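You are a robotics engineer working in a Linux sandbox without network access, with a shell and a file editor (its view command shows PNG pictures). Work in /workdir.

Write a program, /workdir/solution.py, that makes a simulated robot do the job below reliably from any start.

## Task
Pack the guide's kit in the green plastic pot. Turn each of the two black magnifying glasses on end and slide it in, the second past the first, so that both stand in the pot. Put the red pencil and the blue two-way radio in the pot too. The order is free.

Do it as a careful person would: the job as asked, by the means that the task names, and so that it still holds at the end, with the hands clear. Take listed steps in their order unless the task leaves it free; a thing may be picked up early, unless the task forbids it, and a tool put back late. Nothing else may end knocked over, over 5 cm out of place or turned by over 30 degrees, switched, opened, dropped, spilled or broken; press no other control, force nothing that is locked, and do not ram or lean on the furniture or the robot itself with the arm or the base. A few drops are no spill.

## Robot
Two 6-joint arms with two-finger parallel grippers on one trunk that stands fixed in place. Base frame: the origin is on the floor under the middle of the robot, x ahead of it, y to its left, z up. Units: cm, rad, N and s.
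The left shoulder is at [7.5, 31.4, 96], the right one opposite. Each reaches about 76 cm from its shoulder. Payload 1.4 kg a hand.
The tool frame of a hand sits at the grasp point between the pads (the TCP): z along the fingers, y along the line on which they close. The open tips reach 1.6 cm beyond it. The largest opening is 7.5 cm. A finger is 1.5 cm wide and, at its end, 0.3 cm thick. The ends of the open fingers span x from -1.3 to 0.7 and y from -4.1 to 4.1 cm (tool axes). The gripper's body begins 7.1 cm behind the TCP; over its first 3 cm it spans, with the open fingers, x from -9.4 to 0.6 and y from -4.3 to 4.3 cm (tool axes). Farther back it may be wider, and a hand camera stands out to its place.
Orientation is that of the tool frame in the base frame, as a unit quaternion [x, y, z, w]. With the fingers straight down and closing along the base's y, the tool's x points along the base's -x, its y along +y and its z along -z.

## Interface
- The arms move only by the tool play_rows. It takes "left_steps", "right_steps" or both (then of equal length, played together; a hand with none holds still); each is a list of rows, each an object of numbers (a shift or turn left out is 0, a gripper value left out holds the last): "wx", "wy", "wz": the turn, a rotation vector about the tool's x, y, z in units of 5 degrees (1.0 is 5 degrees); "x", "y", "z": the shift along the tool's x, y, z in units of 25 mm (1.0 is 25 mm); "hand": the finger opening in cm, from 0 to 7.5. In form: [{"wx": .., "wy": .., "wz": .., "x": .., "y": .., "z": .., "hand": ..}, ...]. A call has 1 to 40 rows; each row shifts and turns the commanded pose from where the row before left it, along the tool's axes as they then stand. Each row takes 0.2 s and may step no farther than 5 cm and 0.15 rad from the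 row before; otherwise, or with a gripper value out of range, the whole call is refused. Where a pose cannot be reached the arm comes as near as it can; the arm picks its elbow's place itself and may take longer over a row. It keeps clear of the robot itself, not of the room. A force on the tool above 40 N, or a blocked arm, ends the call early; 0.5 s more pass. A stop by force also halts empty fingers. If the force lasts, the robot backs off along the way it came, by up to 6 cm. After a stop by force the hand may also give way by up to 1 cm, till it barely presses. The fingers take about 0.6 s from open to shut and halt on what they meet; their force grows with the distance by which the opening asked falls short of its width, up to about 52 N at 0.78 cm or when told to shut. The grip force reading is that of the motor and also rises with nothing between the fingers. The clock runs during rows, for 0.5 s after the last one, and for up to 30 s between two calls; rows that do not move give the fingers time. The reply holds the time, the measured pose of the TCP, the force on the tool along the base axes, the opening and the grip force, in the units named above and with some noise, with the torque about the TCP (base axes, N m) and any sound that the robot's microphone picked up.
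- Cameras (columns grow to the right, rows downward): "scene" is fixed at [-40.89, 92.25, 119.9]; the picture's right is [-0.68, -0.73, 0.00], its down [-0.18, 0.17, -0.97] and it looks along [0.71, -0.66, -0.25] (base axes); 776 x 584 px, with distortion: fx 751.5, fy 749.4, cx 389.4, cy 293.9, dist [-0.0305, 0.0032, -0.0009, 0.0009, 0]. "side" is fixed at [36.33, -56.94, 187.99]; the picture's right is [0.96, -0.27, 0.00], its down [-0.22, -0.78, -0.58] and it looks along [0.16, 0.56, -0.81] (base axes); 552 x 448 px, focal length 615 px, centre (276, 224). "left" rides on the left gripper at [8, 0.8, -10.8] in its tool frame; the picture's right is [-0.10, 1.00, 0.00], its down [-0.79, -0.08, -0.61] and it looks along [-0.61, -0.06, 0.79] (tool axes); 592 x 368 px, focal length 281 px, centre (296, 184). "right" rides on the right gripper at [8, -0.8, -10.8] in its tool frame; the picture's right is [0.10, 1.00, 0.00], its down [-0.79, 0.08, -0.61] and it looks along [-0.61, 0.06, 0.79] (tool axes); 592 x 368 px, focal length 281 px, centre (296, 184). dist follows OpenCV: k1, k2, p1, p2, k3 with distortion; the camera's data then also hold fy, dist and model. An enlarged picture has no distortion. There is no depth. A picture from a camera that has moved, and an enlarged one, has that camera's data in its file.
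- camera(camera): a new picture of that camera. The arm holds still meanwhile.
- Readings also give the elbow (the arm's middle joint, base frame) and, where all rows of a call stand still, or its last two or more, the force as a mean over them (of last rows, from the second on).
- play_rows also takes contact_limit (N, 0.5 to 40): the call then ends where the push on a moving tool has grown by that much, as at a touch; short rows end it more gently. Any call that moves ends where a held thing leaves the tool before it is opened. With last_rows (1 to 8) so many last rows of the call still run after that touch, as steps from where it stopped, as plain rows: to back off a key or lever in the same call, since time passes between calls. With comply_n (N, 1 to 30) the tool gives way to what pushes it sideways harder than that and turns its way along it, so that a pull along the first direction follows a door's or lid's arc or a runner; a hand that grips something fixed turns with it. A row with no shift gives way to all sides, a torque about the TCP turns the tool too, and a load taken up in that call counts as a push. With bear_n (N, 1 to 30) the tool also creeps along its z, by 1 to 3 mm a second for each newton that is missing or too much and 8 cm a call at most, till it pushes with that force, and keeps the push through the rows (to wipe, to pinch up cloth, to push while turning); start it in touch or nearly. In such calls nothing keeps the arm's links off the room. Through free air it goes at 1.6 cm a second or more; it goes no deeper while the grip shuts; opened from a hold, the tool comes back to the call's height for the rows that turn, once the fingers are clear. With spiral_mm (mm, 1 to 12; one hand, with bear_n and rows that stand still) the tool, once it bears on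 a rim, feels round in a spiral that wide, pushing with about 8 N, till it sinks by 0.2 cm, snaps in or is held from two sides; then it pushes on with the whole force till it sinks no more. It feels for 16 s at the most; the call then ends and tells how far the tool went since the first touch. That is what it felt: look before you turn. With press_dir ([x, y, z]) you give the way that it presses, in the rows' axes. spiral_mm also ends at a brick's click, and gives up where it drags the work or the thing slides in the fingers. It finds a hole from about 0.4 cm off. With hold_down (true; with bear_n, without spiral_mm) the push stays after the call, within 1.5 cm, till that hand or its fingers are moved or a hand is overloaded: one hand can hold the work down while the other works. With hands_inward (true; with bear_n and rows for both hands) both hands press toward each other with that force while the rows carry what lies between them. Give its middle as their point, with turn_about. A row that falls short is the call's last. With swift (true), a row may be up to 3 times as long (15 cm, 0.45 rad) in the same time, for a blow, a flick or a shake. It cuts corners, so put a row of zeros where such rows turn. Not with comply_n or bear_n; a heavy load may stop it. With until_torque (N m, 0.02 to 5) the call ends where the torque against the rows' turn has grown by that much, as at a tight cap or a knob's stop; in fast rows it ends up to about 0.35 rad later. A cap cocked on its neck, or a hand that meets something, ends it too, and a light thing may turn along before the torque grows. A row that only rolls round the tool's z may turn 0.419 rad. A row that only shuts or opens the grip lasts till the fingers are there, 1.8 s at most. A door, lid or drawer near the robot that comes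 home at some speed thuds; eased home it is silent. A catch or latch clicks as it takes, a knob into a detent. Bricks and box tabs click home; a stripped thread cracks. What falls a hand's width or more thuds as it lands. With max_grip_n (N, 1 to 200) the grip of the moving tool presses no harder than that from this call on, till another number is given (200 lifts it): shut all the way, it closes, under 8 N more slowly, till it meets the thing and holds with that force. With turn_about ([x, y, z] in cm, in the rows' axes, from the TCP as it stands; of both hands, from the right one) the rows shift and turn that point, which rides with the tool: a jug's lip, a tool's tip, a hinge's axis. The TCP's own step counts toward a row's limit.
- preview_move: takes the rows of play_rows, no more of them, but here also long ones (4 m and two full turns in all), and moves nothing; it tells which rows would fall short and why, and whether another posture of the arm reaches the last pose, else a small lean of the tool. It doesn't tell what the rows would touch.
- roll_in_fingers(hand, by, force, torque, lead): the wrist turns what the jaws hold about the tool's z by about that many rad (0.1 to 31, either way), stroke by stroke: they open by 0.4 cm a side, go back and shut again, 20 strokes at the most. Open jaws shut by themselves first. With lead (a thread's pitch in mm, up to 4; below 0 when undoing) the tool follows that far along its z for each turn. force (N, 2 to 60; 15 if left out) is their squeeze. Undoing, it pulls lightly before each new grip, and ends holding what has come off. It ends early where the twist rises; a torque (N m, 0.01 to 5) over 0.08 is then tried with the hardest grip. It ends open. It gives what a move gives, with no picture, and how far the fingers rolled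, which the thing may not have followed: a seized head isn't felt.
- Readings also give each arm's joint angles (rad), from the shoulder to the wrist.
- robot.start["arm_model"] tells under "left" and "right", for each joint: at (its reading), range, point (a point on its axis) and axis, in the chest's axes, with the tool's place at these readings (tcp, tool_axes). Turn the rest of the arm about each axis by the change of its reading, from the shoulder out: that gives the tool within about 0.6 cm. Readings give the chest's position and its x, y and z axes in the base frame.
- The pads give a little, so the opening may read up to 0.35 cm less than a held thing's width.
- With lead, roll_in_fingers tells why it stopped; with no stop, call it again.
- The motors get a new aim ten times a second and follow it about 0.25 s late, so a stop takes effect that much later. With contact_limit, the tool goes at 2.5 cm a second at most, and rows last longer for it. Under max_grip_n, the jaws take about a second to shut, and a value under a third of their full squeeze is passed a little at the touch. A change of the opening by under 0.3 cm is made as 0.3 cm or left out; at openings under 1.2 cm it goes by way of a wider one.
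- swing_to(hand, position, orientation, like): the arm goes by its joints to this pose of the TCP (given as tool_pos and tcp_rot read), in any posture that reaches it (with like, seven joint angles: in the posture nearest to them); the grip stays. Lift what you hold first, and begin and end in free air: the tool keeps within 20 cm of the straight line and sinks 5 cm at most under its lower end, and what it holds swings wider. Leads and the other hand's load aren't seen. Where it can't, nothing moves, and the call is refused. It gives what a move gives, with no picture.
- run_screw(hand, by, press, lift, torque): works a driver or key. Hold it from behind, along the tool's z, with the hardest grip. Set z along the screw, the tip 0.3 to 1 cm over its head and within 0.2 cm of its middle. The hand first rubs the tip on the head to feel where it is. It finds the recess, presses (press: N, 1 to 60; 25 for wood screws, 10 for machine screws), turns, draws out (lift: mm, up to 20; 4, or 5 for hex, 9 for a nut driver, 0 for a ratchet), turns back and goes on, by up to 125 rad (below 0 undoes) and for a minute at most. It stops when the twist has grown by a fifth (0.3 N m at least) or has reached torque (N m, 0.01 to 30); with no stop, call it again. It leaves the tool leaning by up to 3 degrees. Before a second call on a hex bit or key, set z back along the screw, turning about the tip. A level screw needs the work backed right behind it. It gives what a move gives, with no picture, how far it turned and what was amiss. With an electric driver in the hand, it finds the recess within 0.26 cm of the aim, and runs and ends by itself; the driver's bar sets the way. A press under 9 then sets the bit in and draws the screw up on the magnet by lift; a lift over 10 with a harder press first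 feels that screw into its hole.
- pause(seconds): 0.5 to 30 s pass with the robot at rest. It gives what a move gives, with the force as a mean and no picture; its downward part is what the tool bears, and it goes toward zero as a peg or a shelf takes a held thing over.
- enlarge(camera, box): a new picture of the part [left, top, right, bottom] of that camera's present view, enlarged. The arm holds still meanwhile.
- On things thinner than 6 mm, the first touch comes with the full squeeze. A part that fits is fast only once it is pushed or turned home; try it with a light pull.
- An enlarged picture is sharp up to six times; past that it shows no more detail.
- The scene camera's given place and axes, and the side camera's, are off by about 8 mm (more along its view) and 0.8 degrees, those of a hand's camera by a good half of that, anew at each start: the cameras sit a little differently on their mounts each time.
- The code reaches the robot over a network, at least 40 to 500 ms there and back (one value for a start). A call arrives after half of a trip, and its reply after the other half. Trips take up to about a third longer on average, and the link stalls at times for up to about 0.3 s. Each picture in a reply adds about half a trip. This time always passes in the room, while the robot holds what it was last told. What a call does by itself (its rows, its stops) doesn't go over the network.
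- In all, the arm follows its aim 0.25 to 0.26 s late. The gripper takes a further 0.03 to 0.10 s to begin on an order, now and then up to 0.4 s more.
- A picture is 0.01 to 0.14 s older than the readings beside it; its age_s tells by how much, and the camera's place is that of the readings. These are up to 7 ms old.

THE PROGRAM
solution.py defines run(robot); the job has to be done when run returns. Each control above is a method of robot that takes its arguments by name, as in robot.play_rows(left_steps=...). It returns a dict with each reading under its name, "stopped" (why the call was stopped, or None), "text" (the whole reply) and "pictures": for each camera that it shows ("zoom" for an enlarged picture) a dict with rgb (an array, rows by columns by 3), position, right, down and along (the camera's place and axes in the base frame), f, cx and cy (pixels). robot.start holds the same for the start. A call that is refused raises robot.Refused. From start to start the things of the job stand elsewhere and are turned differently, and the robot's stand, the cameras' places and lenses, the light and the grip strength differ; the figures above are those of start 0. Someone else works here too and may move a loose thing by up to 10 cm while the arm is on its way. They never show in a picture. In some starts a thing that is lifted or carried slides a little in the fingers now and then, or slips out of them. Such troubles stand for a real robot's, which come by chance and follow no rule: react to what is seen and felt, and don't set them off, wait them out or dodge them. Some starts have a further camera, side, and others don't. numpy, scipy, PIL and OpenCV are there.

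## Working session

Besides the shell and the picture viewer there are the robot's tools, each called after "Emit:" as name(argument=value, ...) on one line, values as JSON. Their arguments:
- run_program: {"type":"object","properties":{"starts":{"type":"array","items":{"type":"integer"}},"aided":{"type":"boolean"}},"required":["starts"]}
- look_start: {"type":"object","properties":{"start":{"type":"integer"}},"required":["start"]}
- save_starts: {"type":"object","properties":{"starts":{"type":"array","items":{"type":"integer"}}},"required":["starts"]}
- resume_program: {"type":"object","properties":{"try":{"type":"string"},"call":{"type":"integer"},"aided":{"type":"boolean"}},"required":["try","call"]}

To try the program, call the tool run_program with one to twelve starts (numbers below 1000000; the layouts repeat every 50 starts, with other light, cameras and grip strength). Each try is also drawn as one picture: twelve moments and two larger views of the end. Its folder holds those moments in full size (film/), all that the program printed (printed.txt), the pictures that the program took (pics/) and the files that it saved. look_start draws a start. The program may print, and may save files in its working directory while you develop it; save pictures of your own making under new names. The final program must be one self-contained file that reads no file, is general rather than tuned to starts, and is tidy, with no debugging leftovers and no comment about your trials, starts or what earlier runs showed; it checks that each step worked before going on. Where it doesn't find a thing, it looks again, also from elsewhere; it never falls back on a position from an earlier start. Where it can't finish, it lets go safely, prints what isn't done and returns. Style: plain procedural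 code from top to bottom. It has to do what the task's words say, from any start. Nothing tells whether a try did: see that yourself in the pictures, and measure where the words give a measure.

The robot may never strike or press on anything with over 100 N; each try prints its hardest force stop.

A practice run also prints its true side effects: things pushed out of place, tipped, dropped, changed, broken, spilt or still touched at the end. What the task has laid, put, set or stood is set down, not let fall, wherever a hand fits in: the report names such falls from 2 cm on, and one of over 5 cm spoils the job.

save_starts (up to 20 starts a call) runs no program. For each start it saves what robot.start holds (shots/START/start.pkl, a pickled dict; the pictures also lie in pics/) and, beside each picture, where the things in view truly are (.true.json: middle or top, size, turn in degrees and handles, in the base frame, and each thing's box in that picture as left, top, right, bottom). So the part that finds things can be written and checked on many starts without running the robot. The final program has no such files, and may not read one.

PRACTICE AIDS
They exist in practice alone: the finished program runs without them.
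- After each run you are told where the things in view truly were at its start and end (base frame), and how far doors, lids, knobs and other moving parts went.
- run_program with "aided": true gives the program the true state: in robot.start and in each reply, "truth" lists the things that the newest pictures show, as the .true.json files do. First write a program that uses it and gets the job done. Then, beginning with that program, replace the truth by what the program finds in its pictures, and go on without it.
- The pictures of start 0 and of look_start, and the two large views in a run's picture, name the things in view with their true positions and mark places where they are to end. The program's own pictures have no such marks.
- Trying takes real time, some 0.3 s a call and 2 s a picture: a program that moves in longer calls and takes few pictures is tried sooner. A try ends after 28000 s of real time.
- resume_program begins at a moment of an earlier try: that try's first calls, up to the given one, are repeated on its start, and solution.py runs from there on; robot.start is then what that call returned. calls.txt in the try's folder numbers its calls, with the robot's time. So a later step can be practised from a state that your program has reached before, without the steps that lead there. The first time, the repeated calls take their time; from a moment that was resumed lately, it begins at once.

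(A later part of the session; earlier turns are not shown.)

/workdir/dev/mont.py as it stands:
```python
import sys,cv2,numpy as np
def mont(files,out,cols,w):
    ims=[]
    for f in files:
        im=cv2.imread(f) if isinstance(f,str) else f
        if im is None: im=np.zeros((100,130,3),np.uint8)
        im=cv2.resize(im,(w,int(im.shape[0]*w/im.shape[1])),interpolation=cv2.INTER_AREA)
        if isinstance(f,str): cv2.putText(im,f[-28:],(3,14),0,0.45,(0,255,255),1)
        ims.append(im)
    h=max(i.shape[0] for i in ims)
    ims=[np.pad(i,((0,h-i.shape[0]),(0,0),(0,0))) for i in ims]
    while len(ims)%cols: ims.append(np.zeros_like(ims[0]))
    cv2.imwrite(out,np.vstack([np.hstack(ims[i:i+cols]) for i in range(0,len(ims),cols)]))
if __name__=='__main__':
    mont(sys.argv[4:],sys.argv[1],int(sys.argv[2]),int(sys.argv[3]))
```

```bash
cd /workdir; d=$(ls -d runs/* | tail -1); cut -c1-190 $d/printed.txt | grep -v "^left_\|^right_\|^chest"
```

```text
right t=2.3 p=[42.01, -13.86, 86.35] f=[-9.2, -3.2, -1.0] mf=None w=7.5 ff=0.1 stop=None err [0.01 0.14 0.35] [ 0.3 -0.3 -0. ]
right t=3.3 p=[42.33, -13.85, 86.24] f=[-0.2, -0.6, 1.4] mf=None w=7.5 ff=0.0 stop=None err [0.33 0.15 0.24] [-0.2 -0.7  0.1]
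right t=6.4 p=[41.51, -14.19, 85.04] f=[6.8, 2.7, -0.7] mf=None w=7.5 ff=0.1 stop=None err [-0.49 -0.19 -0.96] [ 1.4  0.8 -0.4]
right t=7.4 p=[41.7, -14.03, 85.77] f=[-0.3, -0.8, -1.7] mf=None w=7.5 ff=0.0 stop=None err [-0.3  -0.03 -0.23] [0.6 0.3 0.3]
right t=10.2 p=[42.37, -14.15, 86.17] f=[4.4, 1.4, 0.1] mf=None w=7.5 ff=0.1 stop=None err [ 0.37 -0.15  0.17] [ -0.3   0.2 -10.5]
right t=11.2 p=[42.38, -14.17, 86.22] f=[3.9, 0.7, -0.5] mf=None w=7.5 ff=0.0 stop=None err [ 0.38 -0.17  0.22] [ -0.3   0.4 -10.5]
right t=16.8 p=[41.99, -14.19, 85.87] f=[1.2, -0.2, -0.9] mf=None w=7.5 ff=0.0 stop=None err [-0.01 -0.19 -0.13] [-0.1  0.2  1. ]
right t=17.7 p=[42.01, -14.02, 86.07] f=[5.0, 2.5, 0.4] mf=None w=7.5 ff=0.1 stop=None err [ 0.01 -0.02  0.07] [ 0.2 -0.1 -0. ]
right t=20.9 p=[42.3, -13.64, 80.8] f=[0.2, -0.3, 1.6] mf=None w=7.5 ff=0.0 stop=None err [0.3  0.36 0.8 ] [-0.3 -1.4 -1.3]
right t=21.9 p=[42.3, -13.64, 80.79] f=[-1.2, -0.3, 1.3] mf=[-0.55, 0.5, 1.46] w=7.5 ff=0.1 stop=None
right t=23.1 p=[42.3, -13.65, 80.78] f=[-0.2, 1.4, 1.7] mf=[-0.42, 0.36, 1.72] w=7.5 ff=0.0 stop=None
right t=25.0 p=[42.34, -13.68, 80.72] f=[0.0, -0.6, 1.6] mf=[0.38, 0.73, 1.28] w=5.01 ff=0.1 stop=None
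right t=26.2 p=[42.34, -13.69, 80.71] f=[-0.3, 0.2, 1.6] mf=[-0.13, 0.25, 1.43] w=5.01 ff=0.1 stop=None
right t=28.2 p=[42.32, -13.68, 80.7] f=[-0.1, -0.2, 0.4] mf=[0.51, 0.42, 1.57] w=3.0 ff=0.0 stop=None
right t=29.4 p=[42.32, -13.68, 80.7] f=[-0.4, 0.3, 1.0] mf=[0.0, 0.1, 1.57] w=3.0 ff=0.0 stop=None
right t=31.3 p=[42.28, -13.77, 80.56] f=[0.3, 1.4, 0.9] mf=[1.84, 0.92, 0.9] w=1.2 ff=0.0 stop=None
right t=32.5 p=[42.28, -13.77, 80.56] f=[0.1, 0.1, 1.8] mf=[0.41, 0.49, 1.28] w=1.2 ff=0.0 stop=None
right t=34.5 p=[42.27, -13.78, 80.55] f=[-0.8, -0.6, 1.1] mf=[-1.29, -0.42, 0.8] w=0.0 ff=45.8 stop=None
right t=35.7 p=[42.27, -13.78, 80.55] f=[-0.9, -0.4, 1.2] mf=[-1.05, -0.2, 0.57] w=0.0 ff=45.7 stop=None
right t=37.6 p=[42.26, -13.79, 80.54] f=[-1.5, -0.1, 0.6] mf=[-1.57, -0.14, 0.75] w=3.0 ff=0.0 stop=None
right t=38.8 p=[41.89, -13.89, 76.22] f=[-2.0, 0.9, 2.6] mf=None w=3.0 ff=0.0 stop=None err [-0.11  0.11  0.22] [ 0.1 -0.3 -0.2]
right t=40.0 p=[41.59, -14.01, 76.04] f=[-2.0, -0.2, -0.2] mf=None w=3.0 ff=0.0 stop=stopped in row 2 (right hand): the force on the tool changed by as much as was asked; the commanded pose 
clock: 40.0
righ
right t=41.4 p=[41.62, -14.01, 76.04] f=[-0.5, 1.8, -0.3] mf=[0.72, 0.14, -0.56] w=3.0 ff=0.0 stop=None
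right t=42.3 p=[42.09, -13.98, 76.37] f=[-4.0, -1.0, 0.5] mf=None w=3.0 ff=0.0 stop=None err [0.09 0.02 0.37] [0.1 0.  0.1]
right t=44.8 p=[42.12, -14.04, 74.48] f=[2.1, 1.3, -1.3] mf=None w=3.0 ff=0.1 stop=stopped in row 9 (right hand): the force on the tool changed by as much as was asked; the commanded pose no
clock: 44.8
rig
right t=46.2 p=[42.1, -14.08, 74.49] f=[2.8, 0.8, -0.5] mf=[1.02, 0.84, -0.99] w=3.0 ff=0.0 stop=None
right t=47.3 p=[41.95, -14.17, 75.81] f=[7.3, 3.7, -3.7] mf=None w=3.0 ff=0.1 stop=None err [-0.05 -0.17 -0.19] [0.1 0.5 0.2]
right t=51.7 p=[42.54, -13.72, 71.65] f=[0.1, -1.1, 2.2] mf=None w=3.0 ff=0.0 stop=None err [0.54 0.28 1.05] [-0.7 -1.4  0.1]
clock: 51.7
rig
right t=53.0 p=[42.54, -13.72, 71.65] f=[-0.6, -0.7, 2.7] mf=[0.06, -0.12, 1.99] w=3.0 ff=0.0 stop=None
right t=54.2 p=[41.39, -14.18, 74.64] f=[-2.8, -0.4, -0.3] mf=None w=3.0 ff=0.1 stop=None err [-0.61 -0.18 -1.36] [ 0.5  1.8 -0. ]
right t=55.3 p=[42.71, -13.63, 74.13] f=[-3.3, -2.1, 1.8] mf=None w=3.0 ff=0.1 stop=None err [0.71 0.37 1.13] [-0.7 -1.7 -0.2]
right t=57.7 p=[42.68, -13.66, 73.27] f=[-1.2, 0.1, 2.0] mf=[-1.61, -1.1, 2.43] w=3.0 ff=0.2 stop=None
right t=60.0 p=[42.63, -13.66, 72.22] f=[-1.5, 0.0, 1.7] mf=[-2.58, -1.17, 2.64] w=3.0 ff=0.1 stop=None
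right t=61.4 p=[42.63, -13.66, 72.22] f=[-0.6, -1.0, 1.5] mf=[-1.18, -0.66, 1.74] w=3.0 ff=0.0 stop=None
right t=62.6 p=[41.53, -14.15, 74.78] f=[-0.4, 0.0, -1.3] mf=None w=3.0 ff=0.0 stop=None err [-0.47 -0.15 -1.22] [ 0.5  1.1 -0.1]
right t=63.5 p=[42.57, -13.83, 74.15] f=[-6.7, -2.4, 1.9] mf=None w=3.0 ff=0.0 stop=None err [0.57 0.17 1.15] [-0.6 -1.1  0.1]
right t=65.9 p=[42.62, -13.83, 71.75] f=[-5.5, -1.3, 3.0] mf=[-2.63, -0.94, 2.9] w=3.0 ff=0.1 stop=None
right t=68.3 p=[42.7, -13.75, 71.56] f=[-4.5, -2.2, 5.3] mf=[-3.99, -1.43, 5.36] w=3.0 ff=0.0 stop=None
right t=69.7 p=[42.7, -13.75, 71.56] f=[-3.7, -1.7, 5.6] mf=[-3.92, -1.48, 5.39] w=3.0 ff=0.2 stop=None
right t=70.8 p=[41.62, -14.15, 74.29] f=[4.2, 1.6, -3.1] mf=None w=3.0 ff=0.0 stop=None err [-0.38 -0.15 -1.71] [ 0.2  0.7 -0. ]
right t=71.9 p=[42.52, -13.91, 73.93] f=[-4.4, -2.3, 2.7] mf=None w=3.0 ff=0.1 stop=None err [0.52 0.09 0.93] [-0.5 -1.   0.1]
right t=74.3 p=[42.39, -13.91, 71.62] f=[-2.1, -0.4, 2.9] mf=[-3.48, -1.23, 3.17] w=3.0 ff=0.1 stop=None
right t=76.7 p=[42.36, -13.87, 71.52] f=[-3.7, -2.2, 8.1] mf=[-5.04, -1.94, 7.27] w=2.99 ff=0.0 stop=None
right t=78.0 p=[42.36, -13.87, 71.52] f=[-4.1, -0.9, 7.7] mf=[-3.65, -1.94, 7.91] w=2.99 ff=0.0 stop=None
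clock: 76.7
right joints allow a turn about the tool's z of: [1.745, -2.443]
right t=79.2 p=[41.72, -14.26, 73.98] f=[3.2, 0.9, -2.6] mf=None w=3.0 ff=0.2 stop=None err [-0.28 -0.26 -2.02] [0.2 0.7 0.1]
right t=80.2 p=[42.27, -13.98, 73.87] f=[-4.9, -1.6, 1.5] mf=None w=3.0 ff=0.1 stop=None err [0.27 0.02 0.87] [-0.3 -0.5  0.1]
right t=81.2 p=[42.31, -14.0, 72.85] f=[-1.3, -0.2, 2.6] mf=None w=3.0 ff=0.1 stop=None err [0.31 0.   0.15] [-0.2 -0.6  0. ]
right t=82.1 p=[41.89, -14.02, 72.23] f=[0.1, -0.6, 0.5] mf=None w=3.0 ff=0.1 stop=None err [-0.11 -0.02 -0.17] [ 0.2  0.3 -0. ]
right t=83.1 p=[42.06, -13.95, 72.18] f=[-2.3, -0.5, 2.4] mf=None w=3.0 ff=0.1 stop=None err [0.06 0.05 0.08] [ 0.  -0.1  0. ]
right t=84.1 p=[42.07, -13.9, 71.72] f=[2.8, 0.2, 1.0] mf=None w=3.0 ff=0.0 stop=None err [ 0.07  0.1  -0.08] [ 0.  -0.2  0. ]
right t=85.0 p=[42.11, -13.99, 71.63] f=[2.9, 1.5, 2.3] mf=None w=3.0 ff=0.0 stop=None err [0.11 0.01 0.13] [-0.1 -0.3  0. ]
right t=86.0 p=[42.1, -14.01, 71.59] f=[-3.3, -1.4, 3.7] mf=None w=3.0 ff=0.1 stop=None err [ 0.1  -0.01  0.39] [ 0.  -0.2  0.1]
right t=87.0 p=[42.06, -13.91, 71.54] f=[-2.5, -2.1, 7.0] mf=None w=2.99 ff=0.0 stop=None err [0.06 0.09 0.64] [-0.1 -0.2 -0.2]
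right t=88.0 p=[42.08, -13.93, 71.49] f=[-2.9, -1.7, 11.1] mf=None w=2.99 ff=0.0 stop=None err [0.08 0.07 0.89] [ 0.1  0.3 -0.1]
right t=89.8 p=[41.24, -14.45, 82.83] f=[7.1, 2.7, -1.7] mf=None w=3.0 ff=0.1 stop=None err [-0.76 -0.45 -3.17] [ 0.7  1.8 -0. ]
```

```bash
cd /workdir; d=runs/006_start3; grep "stopped in" $d/printed.txt | cut -c90-500; cat > dev/hand.py <<'E'
import sys; sys.path.insert(0,'dev')
from kin0 import *
from mont import mont
log=pickle.load(open('runs/006_start3/log.pkl','rb'))
ims=[]
for o,a,b in log[:4]:
    print(o['right_joint angles'])
    ims.append(a['rgb'][:,:,::-1])
ims+= [log[4][2]['rgb'][:,:,::-1],log[8][2]['rgb'][:,:,::-1]]
ims+=[l[1]['rgb'][:,:,::-1] for l in (log[4],log[6],log[8])]
ims=[(255*(i/255.)**0.6).astype(np.uint8) for i in ims]
mont(ims,'dev/m1.png',3,640)
E
python3 dev/hand.py
```

```text
ped in row 2 (right hand): the force on the tool changed by as much as was asked; the commanded pose now lies on the row's line, as far along as the tool got err [-0.41 -0.01  5.44] [ 0.5  0.5 -0.1]
d in row 9 (right hand): the force on the tool changed by as much as was asked; the commanded pose now lies on the row's line, as far along as the tool got err [ 0.12 -0.04  3.88] [0.3 0.2 0.2]
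[0.377, 0.696, 0.0, 1.351, 1.08, 1.573, 0.38]
[0.309, 0.571, 0.0, 1.581, 1.0, 1.567, 1.361]
[0.311, 0.466, 0.0, 1.724, 0.944, 1.569, 2.047]
[0.478, 0.677, 0.0, 1.393, 1.068, 1.573, -0.567]
```

View /workdir/dev/m1.png

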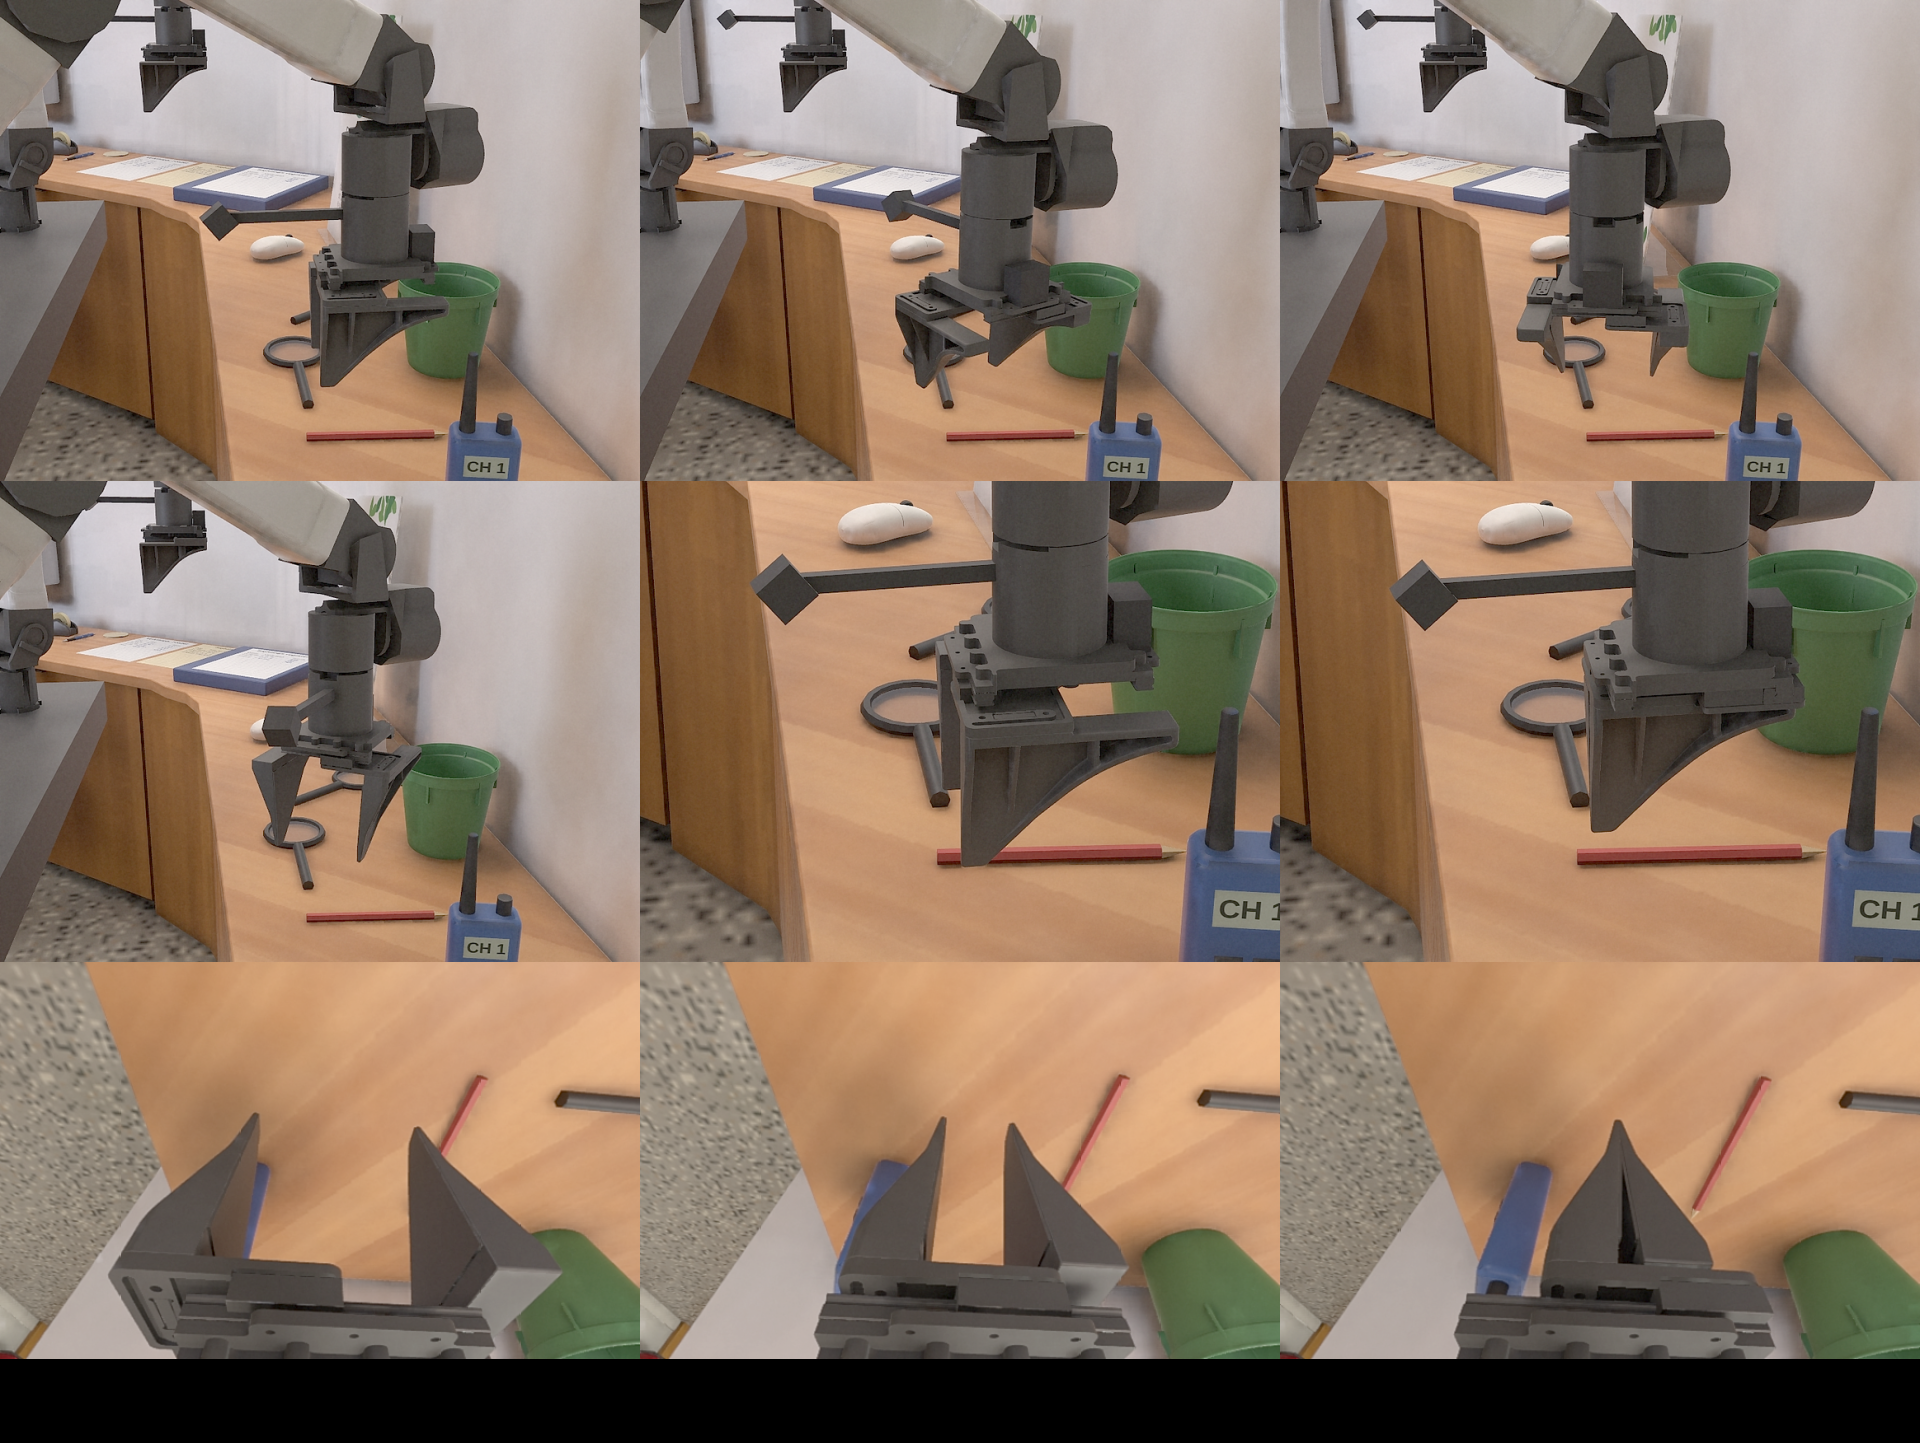

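```bash
cd /workdir; cat > dev/col.py <<'E'
import sys; sys.path.insert(0,'dev')
import pickle,json,numpy as np,cv2
res={k:[] for k in('wood','pot','radio','pencil','glass','finger')}
for s in range(60):
    st=pickle.load(open(f'shots/{s}/start.pkl','rb'))
    for cam,p in st['pictures'].items():
        im=cv2.GaussianBlur(p['rgb'].astype(np.float32),(0,0),.7); x=np.log(im+4); a=x[...,0]-x[...,1]; b=x[...,2]-x[...,1]; L=im.max(2)
        tr=json.load(open(f'shots/{s}/pics/000_{cam}.true.json'))['things']
        wood=[]
        for t in tr:
            if 'magn' in t['name'] or 'penc' in t['name']:
                l,tp,r,bt=t['box']; sl=np.s_[max(tp-3,0):bt+3,max(l-3,0):r+3]; m=(a[sl]-b[sl]>.5)
                wood.append(np.c_[a[sl][m],b[sl][m],L[sl][m]])
        if not wood or len(np.vstack(wood))<50: continue
        w=np.median(np.vstack(wood),0); res['wood'].append([*w,w[2]])
        if cam in('left','right'): res['finger'].append([*np.median(np.c_[a[330:,200:400].ravel(),b[330:,200:400].ravel(),L[330:,200:400].ravel()/w[2]],0),w[2]])
        for t in tr:
            l,tp,r,bt=t['box']; sl=np.s_[tp:bt,l:r]; v=np.c_[a[sl].ravel(),b[sl].ravel(),L[sl].ravel()/w[2]]
            if len(v)<50: continue
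            if 'pot' in t['name']: k='pot'; m=(v[:,0]<-.15)&(v[:,1]<-.1)
            elif 'radio' in t['name']: k='radio'; m=v[:,1]-v[:,0]>.35
            elif 'penc' in t['name']: k='pencil'; m=v[:,0]+v[:,1]>np.sort(v[:,0]+v[:,1])[-30]
            elif 'magn' in t['name']: k='glass'; m=v[:,2]<np.percentile(v[:,2],10)
            else: continue
            if m.sum()>20: res[k].append([*np.median(v[m],0),w[2]])
for k,v in res.items():
    print(k,len(v)); print(np.round(np.percentile(v,[0,3,25,50,75,97,100],axis=0).T,2))
E
python3 dev/col.py; python3 dev/mont.py dev/m1.png 4 480 $(for i in 1 4 7 8 14 22 31 37; do echo shots/$i/pics/000_right.png shots/$i/pics/000_left.png; done)
```

```text
Traceback (most recent call last):
  File "/workdir/dev/col.py", line 18, in <module>
    l,tp,r,bt=t['box']; sl=np.s_[tp:bt,l:r]; v=np.c_[a[sl].ravel(),b[sl].ravel(),L[sl].ravel()/w[2]]
              ~^^^^^^^
KeyError: 'box'
```

View /workdir/dev/m1.png

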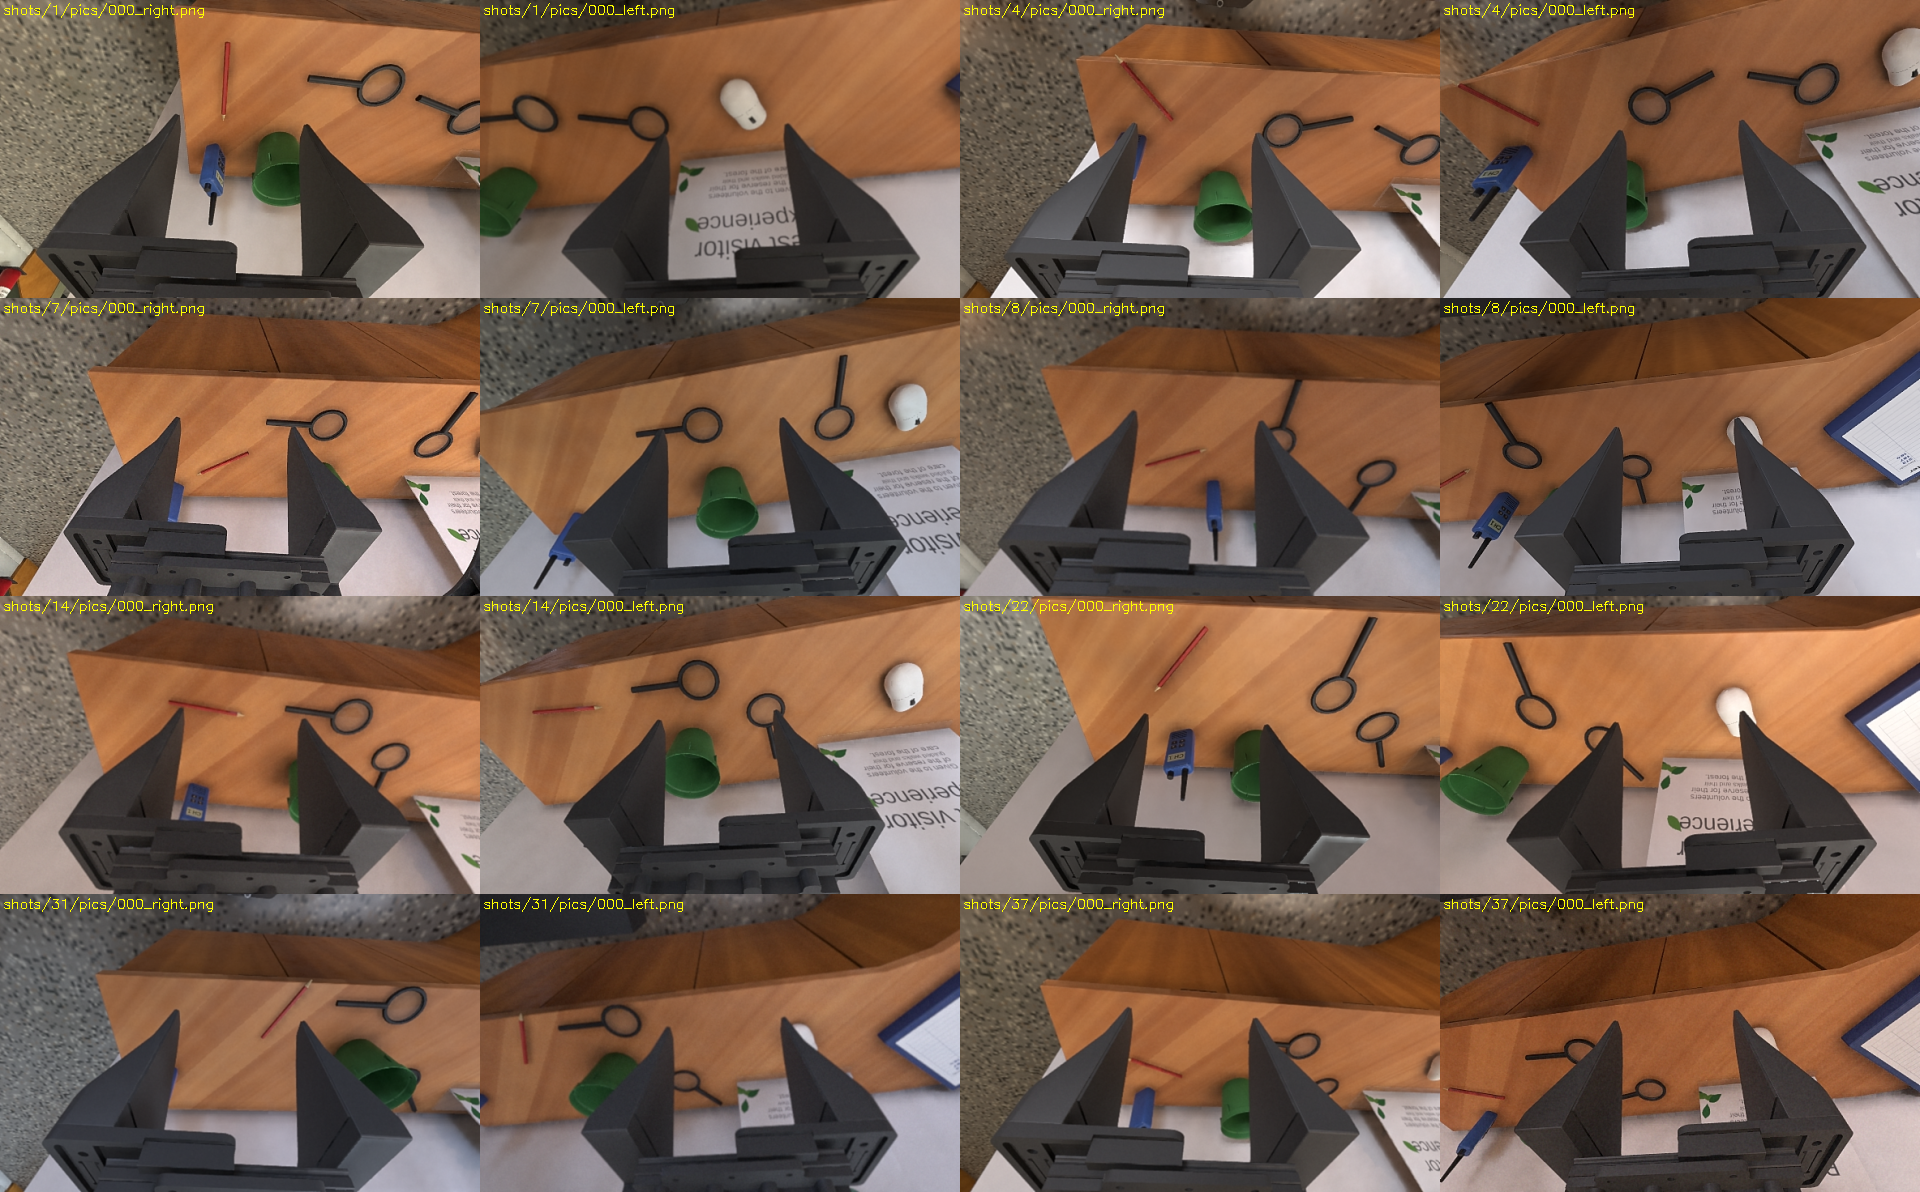

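```bash
cd /workdir; sed -i "s/\['things'\]$/['things']; tr=[t for t in tr if 'box' in t]/" dev/col.py; python3 dev/col.py; python3 - <<'E'
import pickle,numpy as np
from scipy.spatial.transform import Rotation as Ro
for s in range(0,12):
    st=pickle.load(open(f'/workdir/shots/{s}/start.pkl','rb'))
    o=''
    for h in('left','right'):
        p=st['pictures'][h]; R=Ro.from_quat(st[h+'_tcp_rot']).as_matrix()
        o+=f"{np.round(R.T@(p['position']-st[h+'_tool_pos']),1)} {np.round(R.T@p['along'],2)} f={p['f']} {p.get('dist')} {p['rgb'].shape[:2]}| "
    print(o,st['pictures']['scene']['rgb'].shape,st['pictures']['scene']['f'],st['pictures']['side'].get('dist'))
E
```

```text
wood 240
[[ 2.9000e-01  3.5000e-01  3.9000e-01  4.2000e-01  4.4000e-01  4.9000e-01
   5.4000e-01]
 [-5.6000e-01 -5.2000e-01 -4.6000e-01 -4.2000e-01 -3.8000e-01 -3.0000e-01
  -2.2000e-01]
 [ 1.0067e+02  1.1239e+02  1.3316e+02  1.5026e+02  1.6716e+02  1.9771e+02
   2.2130e+02]
 [ 1.0067e+02  1.1239e+02  1.3316e+02  1.5026e+02  1.6716e+02  1.9771e+02
   2.2130e+02]]
pot 223
[[-7.4000e-01 -6.2000e-01 -5.2000e-01 -4.5000e-01 -3.8000e-01 -2.7000e-01
  -1.7000e-01]
 [-8.1000e-01 -7.0000e-01 -6.3000e-01 -5.9000e-01 -5.5000e-01 -4.7000e-01
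  -3.2000e-01]
 [ 2.1000e-01  2.9000e-01  3.6000e-01  4.3000e-01  4.8000e-01  5.4000e-01
   5.9000e-01]
 [ 1.0067e+02  1.1187e+02  1.3303e+02  1.4952e+02  1.6750e+02  1.9826e+02
   2.2130e+02]]
radio 212
[[-3.9000e-01 -2.9000e-01 -2.1000e-01 -1.7000e-01 -1.4000e-01 -8.0000e-02
  -3.0000e-02]
 [ 3.5000e-01  3.8000e-01  4.3000e-01  4.6000e-01  4.8000e-01  5.4000e-01
   5.8000e-01]
 [ 4.0000e-01  4.4000e-01  5.5000e-01  6.1000e-01  6.7000e-01  8.0000e-01
   8.7000e-01]
 [ 1.0067e+02  1.1157e+02  1.3355e+02  1.5044e+02  1.6768e+02  1.9826e+02
   2.2130e+02]]
pencil 219
[[ 7.1000e-01  7.8000e-01  9.6000e-01  1.0300e+00  1.1000e+00  1.2200e+00
   1.4300e+00]
 [-3.7000e-01 -3.2000e-01 -2.0000e-01 -1.6000e-01 -1.3000e-01 -4.0000e-02
   1.0000e-02]
 [ 4.4000e-01  5.9000e-01  7.3000e-01  8.2000e-01  8.7000e-01  9.8000e-01
   1.0600e+00]
 [ 1.0067e+02  1.1176e+02  1.3313e+02  1.5018e+02  1.6772e+02  1.9826e+02
   2.2130e+02]]
glass 478
[[ 0.0000e+00  6.0000e-02  1.3000e-01  1.8000e-01  2.3000e-01  3.3000e-01
   5.1000e-01]
 [-3.8000e-01 -2.2000e-01 -1.3000e-01 -8.0000e-02 -5.0000e-02  2.0000e-02
   5.0000e-02]
 [ 1.3000e-01  1.8000e-01  2.4000e-01  2.6000e-01  2.9000e-01  3.4000e-01
   3.9000e-01]
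 [ 1.0067e+02  1.1219e+02  1.3310e+02  1.5018e+02  1.6704e+02  1.9826e+02
   2.2130e+02]]
finger 120
[[-7.0000e-02 -5.0000e-02  1.0000e-02  4.0000e-02  6.0000e-02  1.1000e-01
   2.1000e-01]
 [-1.7000e-01 -6.0000e-02 -2.0000e-02  2.0000e-02  5.0000e-02  9.0000e-02
   1.1000e-01]
 [ 2.0000e-01  2.2000e-01  3.0000e-01  3.5000e-01  4.1000e-01  5.1000e-01
   5.6000e-01]
 [ 1.1498e+02  1.2041e+02  1.4122e+02  1.5524e+02  1.6938e+02  1.9828e+02
   2.2130e+02]]
[  8.    0.7 -10.7] [-0.61 -0.06  0.79] f=280.7 None (368, 592)| [  8.   -0.7 -10.7] [-0.61  0.06  0.79] f=280.7 None (368, 592)|  (584, 776, 3) 751.5 None
[  7.9   0.9 -10.7] [-0.61 -0.06  0.79] f=280.7 None (368, 592)| [  8.   -0.9 -10.7] [-0.61  0.06  0.79] f=280.7 None (368, 592)|  (584, 776, 3) 626.4 None
[  8.1   0.8 -10.7] [-0.61 -0.06  0.79] f=280.7 None (368, 592)| [  7.9  -0.7 -10.7] [-0.61  0.06  0.79] f=280.7 None (368, 592)|  (584, 776, 3) 659.3 None
[  8.    0.7 -10.7] [-0.61 -0.06  0.79] f=280.7 None (368, 592)| [  8.   -0.7 -10.7] [-0.61  0.06  0.79] f=280.7 None (368, 592)|  (584, 776, 3) 713.2 None
[  8.1   0.7 -10.7] [-0.61 -0.06  0.79] f=280.7 None (368, 592)| [  7.9  -0.8 -10.7] [-0.61  0.06  0.79] f=280.7 None (368, 592)|  (584, 776, 3) 586.8 None
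[  8.1   0.8 -10.7] [-0.61 -0.06  0.79] f=280.7 None (368, 592)| [  8.   -0.8 -10.6] [-0.61  0.06  0.79] f=280.7 None (368, 592)|  (584, 776, 3) 751.5 None
[  7.9   0.9 -10.7] [-0.61 -0.06  0.79] f=280.7 None (368, 592)| [  8.   -0.8 -10.7] [-0.61  0.06  0.79] f=280.7 None (368, 592)|  (584, 776, 3) 751.5 None
[  7.9   0.9 -10.7] [-0.61 -0.06  0.79] f=280.7 None (368, 592)| [  8.1  -0.8 -10.7] [-0.61  0.06  0.79] f=280.7 None (368, 592)|  (584, 776, 3) 751.5 None
[  7.9   0.7 -10.7] [-0.61 -0.06  0.79] f=280.7 None (368, 592)| [  8.1  -0.8 -10.7] [-0.61  0.06  0.79] f=280.7 None (368, 592)|  (584, 776, 3) 628.9 None
[  8.    0.8 -10.7] [-0.61 -0.06  0.79] f=280.7 None (368, 592)| [  7.9  -0.8 -10.7] [-0.61  0.06  0.79] f=280.7 None (368, 592)|  (584, 776, 3) 727.5 None
[  7.9   0.7 -10.7] [-0.61 -0.06  0.79] f=280.7 None (368, 592)| [  8.1  -0.8 -10.7] [-0.61  0.06  0.79] f=280.7 None (368, 592)|  (584, 776, 3) 721.2 None
[  8.    0.9 -10.7] [-0.61 -0.06  0.79] f=280.7 None (368, 592)| [  7.9  -0.8 -10.7] [-0.61  0.06  0.79] f=280.7 None (368, 592)|  (584, 776, 3) 564.2 None
```

```bash
cd /workdir; cat > src/a_base.py <<'E'
"""Pack two magnifying glasses, a two-way radio and a pencil into the green pot.

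Lengths are in cm and angles in rad. A pose is a 4 x 4 matrix in the base frame. A thing's own frame has its origin at
the end that goes down into the pot, z along the thing, x across its broad side and y through its thin side.
"""
from types import SimpleNamespace

import cv2
import numpy as np
from scipy.ndimage import map_coordinates
from scipy.spatial import cKDTree
from scipy.spatial.transform import Rotation

HANDS = ('left', 'right')
DEG = np.pi / 180
X, Y, Z = np.eye(3)
COUNTER_Z = 70.0
POT_HEIGHT = 12.0
POT_RADIUS = 6.5

UPPER_ARM, FOREARM, WRIST_LINK, SHOULDER_OUT, ELBOW_OFFSET = 26.4, 25.23, 7.4, 2.0, 0.24
WRIST_IN_TOOL = np.array([-4.27, 0.0, -16.65])
JOINT_LOW = np.array([-1.9, -1.5, 0.45, -1.536, -1.536, -2.06])
JOINT_HIGH = np.array([1.9, 2.06, 3.05, 1.536, 1.536, 2.06])


# ---------------------------------------------------------------- geometry

def unit(v):
    return v / np.maximum(np.linalg.norm(v, axis=-1, keepdims=True), 1e-9)


def frame(rotation, position):
    rotation, position = np.asarray(rotation, float), np.asarray(position, float)
    pose = np.zeros(np.broadcast_shapes(rotation.shape[:-2], position.shape[:-1]) + (4, 4))
    pose[..., :3, :3], pose[..., :3, 3], pose[..., 3, 3] = rotation, position, 1
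    return pose


def shift(offset):
    return frame(np.eye(3), offset)


def spin(vector):
    vector = np.asarray(vector, float)
    rotation = Rotation.from_rotvec(vector.reshape(-1, 3)).as_matrix()
    return frame(rotation.reshape(vector.shape[:-1] + (3, 3)), np.zeros(3))


def turn(axis, angle):
    return spin(np.asarray(angle, float)[..., None] * axis)


def inverse(pose):
    back = np.swapaxes(pose[..., :3, :3], -1, -2)
    return frame(back, -(back @ pose[..., :3, 3:])[..., 0])


def place(pose, points):
    return points @ np.swapaxes(pose[..., :3, :3], -1, -2) + pose[..., None, :3, 3]


def difference(pose, other):
    """The turn and the shift, along the base axes, that take other to pose."""
    return np.r_[Rotation.from_matrix(pose[:3, :3] @ other[:3, :3].T).as_rotvec(), pose[:3, 3] - other[:3, 3]]


def nudge(pose, change):
    return frame(spin(change[..., :3])[..., :3, :3] @ pose[..., :3, :3], pose[..., :3, 3] + change[..., 3:])


def combinations(*values):
    return [grid.ravel() for grid in np.meshgrid(*values, indexing='ij')]


def disc(radius, z, x=0.0, corners=12):
    angle = np.linspace(0, 2 * np.pi, corners, endpoint=False)
    return np.c_[x + radius * np.cos(angle), radius * np.sin(angle), np.full(corners, z)]


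def lathe(profile, x=0.0, corners=12):
    return np.vstack([disc(radius, z, x, corners) for radius, z in profile])


def box(xs, ys, zs):
    return np.column_stack(combinations(xs, ys, zs))


def beads(start, end, radius, count):
    """A row of balls, each as x, y, z and radius."""
    return np.c_[np.linspace(start, end, count), np.full(count, radius)]


# ---------------------------------------------------------------- the things

def glass_shape():
    """Convex parts for the outline, inner points for the search, and balls for the clearance."""
    section = disc(0.51, 0, x=3.8, corners=8)
    stations = shift([0, 0, 4.3]) @ turn(Y, np.arange(21) * np.pi / 10)
    hoops = place(stations, section)
    parts = [('black', np.vstack(hoops[i:i + 2])) for i in range(20)]
    parts.append(('black', lathe([(0.63, 8.5), (0.63, 18.3)])))
    balls = np.vstack([np.c_[hoops[:20].mean(1), np.full(20, 0.55)], beads(9.2 * Z, 17.8 * Z, 0.62, 11)])
    return SimpleNamespace(parts=parts, inner=[('black', balls[:, :3])], balls=balls, length=18.3, rod=0.6, rod_x=0.0,
                           anchors=np.array([[0, 0, 15.0], [0, 0, 0.5]]), rests=[lying(0.58)])


def pencil_shape():
    parts = [('red', lathe([(0.44, 0), (0.44, 12.55)])), ('bare', lathe([(0.4, 12.55), (0.03, 14)]))]
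    inner = [('red', np.linspace(0.2 * Z, 12.3 * Z, 14))]
    return SimpleNamespace(parts=parts, inner=inner, balls=beads(0.4 * Z, 13.6 * Z, 0.45, 18), length=14.0, rod=0.4,
                           rod_x=0.0, anchors=np.array([[0, 0, 3.0], [0, 0, 9.0]]), rests=[lying(0.4)])


def radio_shape():
    corner = lathe([(0.6 * np.cos(a), 0.6 * np.sin(a)) for a in np.linspace(-np.pi / 2, np.pi / 2, 5)], corners=8)
    body = (box([-2.25, 2.25], [-1.0, 1.0], [0.6, 10.7])[:, None] + corner).reshape(-1, 3)
    parts = [('blue', body), ('black', lathe([(0.68, 11.3), (0.38, 18.45)], x=1.5)),
             ('black', lathe([(0.63, 11.3), (0.63, 12.7)], x=-1.5))]
    inner = [('blue', box([-2.4, 2.4], [-1.2, 1.2], [0.5, 3.8, 7.3, 10.7])),
             ('black', np.linspace([1.5, 0, 12.5], [1.5, 0, 18], 6))]
    block = box([-2, -0.7, 0.7, 2], [-0.8, 0.8], np.linspace(0.9, 10.4, 8))
    balls = np.vstack([np.c_[block, np.full(len(block), 0.9)], beads([1.5, 0, 12], [1.5, 0, 18], 0.55, 8),
                       [[-1.5, 0, 12, 0.7]]])
    rests = [np.eye(4), lying(1.65), lying(1.65) @ turn(Z, np.pi), lying(2.85) @ turn(Z, np.pi / 2),
             lying(2.85) @ turn(Z, -np.pi / 2)]
    return SimpleNamespace(parts=parts, inner=inner, balls=balls, length=18.5, rod=0.55, rod_x=1.5,
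                           anchors=np.array([[0, 0, 2.0], [0, 0, 6.0]]), rests=rests)


def pot_shape():
    parts = [('green', lathe([(4.5, 0), (4.8, 0.35), (5.98, 10.5)], corners=36)),
             ('green', lathe([(6.25, 10.45), (6.48, 11.85), (6.42, 12)], corners=36))]
    wall = lathe([(4.5 + 0.135 * z, z) for z in np.arange(0.5, 12, 1.1)], corners=36)
    return SimpleNamespace(parts=parts, inner=[('green', lathe([(4.3, 0.5), (5.1, 6), (6, 11.5)]))],
                           balls=np.c_[wall, np.full(len(wall), 0.45)], anchors=np.array([[0, 0, 3.0], [0, 0, 8.0]]),
                           rests=[np.eye(4)])


def lying(height):
    """A thing on its broad side, its own z along the base's x."""
    return frame(np.array([Y, Z, X]).T, height * Z)


SHAPES = {'pot': pot_shape(), 'glass': glass_shape(), 'radio': radio_shape(), 'pencil': pencil_shape()}


# ---------------------------------------------------------------- the arms

def joints_for(shoulder, tool):
    """The elbow-up joint angles for tool poses. The first is the arm's bearing and the fifth is zero when straight."""
    wrist = place(tool, WRIST_IN_TOOL[None])[..., 0, :] - shoulder
    bearing = np.arctan2(wrist[..., 1], wrist[..., 0])
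    out = np.stack([np.cos(bearing), np.sin(bearing), 0 * bearing], -1)
    fingers, side = tool[..., :3, 2], tool[..., :3, 0]
    yaw = np.arcsin(np.clip((fingers * np.cross(Z, out)).sum(-1), -1, 1))
    dip = (np.arctan2((fingers * out).sum(-1), fingers[..., 2]) + 1) % (2 * np.pi) - 1
    reach = (wrist * out).sum(-1) - WRIST_LINK * np.sin(dip) - SHOULDER_OUT
    rise = wrist[..., 2] - WRIST_LINK * np.cos(dip)
    stretch = (reach ** 2 + rise ** 2 - UPPER_ARM ** 2 - FOREARM ** 2) / (2 * UPPER_ARM * FOREARM)
    bend = np.arccos(np.clip(stretch, -1, 1))
    lift = np.arctan2(reach, rise) - np.arctan2(FOREARM * np.sin(bend), UPPER_ARM + FOREARM * np.cos(bend))
    hinge = np.cos(dip)[..., None] * out - np.sin(dip)[..., None] * Z
    roll = np.arctan2((np.cross(hinge, side) * fingers).sum(-1), (hinge * side).sum(-1))
    return np.stack([bearing, lift, bend + ELBOW_OFFSET, dip - lift - bend - ELBOW_OFFSET, yaw, roll], -1)


def link_frames(shoulder, joints):
    """The frames of the upper arm, the forearm, the wrist link and the tool; each link runs along its z."""
    bearing, lift, elbow, pitch, yaw, roll = np.moveaxis(joints, -1, 0)
    upper = shift(shoulder) @ turn(Z, bearing) @ shift(SHOULDER_OUT * X) @ turn(Y, lift)
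    fore = upper @ shift(UPPER_ARM * Z) @ turn(Y, elbow - ELBOW_OFFSET)
    link = fore @ shift(FOREARM * Z) @ turn(Y, pitch + ELBOW_OFFSET)
    tool = link @ shift(WRIST_LINK * Z) @ turn(X, -yaw) @ turn(Z, roll) @ shift(-WRIST_IN_TOOL)
    return upper, fore, link, tool


def joint_room(joints):
    return np.minimum(joints - JOINT_LOW, JOINT_HIGH - joints).min(-1)


def finger_parts(opening):
    """The two fingers as convex parts in the tool frame."""
    tip = np.array([[0.7, 0, 1.55], [0.7, 0.3, 1.55], [-0.6, 0, 1.55], [-0.6, 0.3, 1.55]])
    waist = np.array([[0.7, 0.1, -1.5], [0.7, 0.95, -1.5], [-3.0, 0.1, -1.5], [-3.0, 0.95, -1.5]])
    root = np.array([[0.7, 0.25, -4.9], [0.7, 2.45, -4.9], [-7.5, 0.25, -4.9], [-7.5, 2.45, -4.9]])
    base = box([0.7, -9.4], [0.25, 2.45], [-5.2, -6.3])
    return [(np.vstack(part) + opening / 2 * Y) * [1, side, 1]
            for side in (-1, 1) for part in ((tip, waist), (waist, root), (root, base))]


def hand_parts(opening):
    rail = box([0.7, -8.6], [-4.4, 4.4], [-5.6, -8.9])
    motor = lathe([(3.0, -8.9), (3.0, -20)], x=-4.27)
    stalk = box([-2, 9], [-1.2, 1.2], [-11.2, -12.8])
    camera = box([7.2, 10.8], [-2.2, 2.2], [-10.2, -13.8])
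    return finger_parts(opening) + [rail, motor, stalk, camera]


def link_parts():
    """Convex parts of the upper arm, the forearm and the wrist link in their frames."""
    return ([lathe([(4.5, -4), (4.5, 30)])], [lathe([(5, -4), (3.7, 28)], x=-1.5)],
            [lathe([(3.6, -3), (3.6, 5)]), box([-9, 0], [-3.1, 3.1], [4.2, 10.6])])

E
cat > dev/hand2.py <<'E'
import sys,pickle; sys.path.insert(0,'dev')
exec(open('src/a_base.py').read())
from mont import mont
log=pickle.load(open('runs/006_start3/log.pkl','rb'))
def proj(p,P):
    c=(P-p['position'])@np.array([p['right'],p['down'],p['along']]).T
    return c[:,:2]/np.maximum(c[:,2:],.5)*p['f']+[p['cx'],p['cy']]
ims=[]
for o,p in [(l[0],l[1]) for l in log[:4]]+[(log[4][0],log[4][2]),(log[0][0],log[0][2])]+[(l[0],l[1]) for l in (log[4],log[6],log[8])]:
    T=frame(Rotation.from_quat(o['right_tcp_rot']).as_matrix(),o['right_tool_pos'])
    q=joints_for(np.array([6,-30,96.]),T); F=link_frames(np.array([6,-30,96.]),q)
    print(np.round(q,3),o['right_joint angles'],np.abs(F[3]-T).max())
    im=(255*(p['rgb'][:,:,::-1]/255.)**0.6).astype(np.uint8).copy()
    hp=hand_parts(o['right_grip_width'])
    parts=[place(T,x) for x in (hp if p['f']>300 else hp[:7])]+([place(f,x) for f,ps in zip(F,link_parts()) for x in ps] if p['f']>300 else [])
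    for x in parts: cv2.polylines(im,[np.round(cv2.convexHull(proj(p,x).astype(np.float32))*8).astype(np.int32)],True,(0,255,255),1,cv2.LINE_AA,3)
    ims.append(im)
mont(ims,'dev/m1.png',3,640)
E
python3 dev/hand2.py
```

```text
[ 3.790e-01  6.930e-01  1.356e+00  1.079e+00 -1.000e-03  3.810e-01] [0.377, 0.696, 0.0, 1.351, 1.08, 1.573, 0.38] 2.1316282072803006e-14
[0.312 0.57  1.582 1.001 0.003 1.364] [0.309, 0.571, 0.0, 1.581, 1.0, 1.567, 1.361] 7.105427357601002e-15
[0.313 0.468 1.722 0.945 0.003 2.05 ] [0.311, 0.466, 0.0, 1.724, 0.944, 1.569, 2.047] 1.4210854715202004e-14
[ 0.477  0.673  1.399  1.065 -0.002 -0.57 ] [0.478, 0.677, 0.0, 1.393, 1.068, 1.573, -0.567] 1.7763568394002505e-15
[ 0.387  0.758  1.471  0.889 -0.005  0.365] [0.386, 0.763, 0.0, 1.464, 0.892, 1.576, 0.365] 7.105427357601002e-15
[ 3.790e-01  6.930e-01  1.356e+00  1.079e+00 -1.000e-03  3.810e-01] [0.377, 0.696, 0.0, 1.351, 1.08, 1.573, 0.38] 2.1316282072803006e-14
[ 0.387  0.758  1.471  0.889 -0.005  0.365] [0.386, 0.763, 0.0, 1.464, 0.892, 1.576, 0.365] 7.105427357601002e-15
[ 0.386  0.759  1.472  0.886 -0.005  0.368] [0.384, 0.763, 0.0, 1.468, 0.887, 1.576, 0.367] 7.105427357601002e-15
[ 0.383  0.76   1.479  0.881 -0.002  0.369] [0.382, 0.763, 0.0, 1.473, 0.883, 1.574, 0.368] 1.4210854715202004e-14
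```

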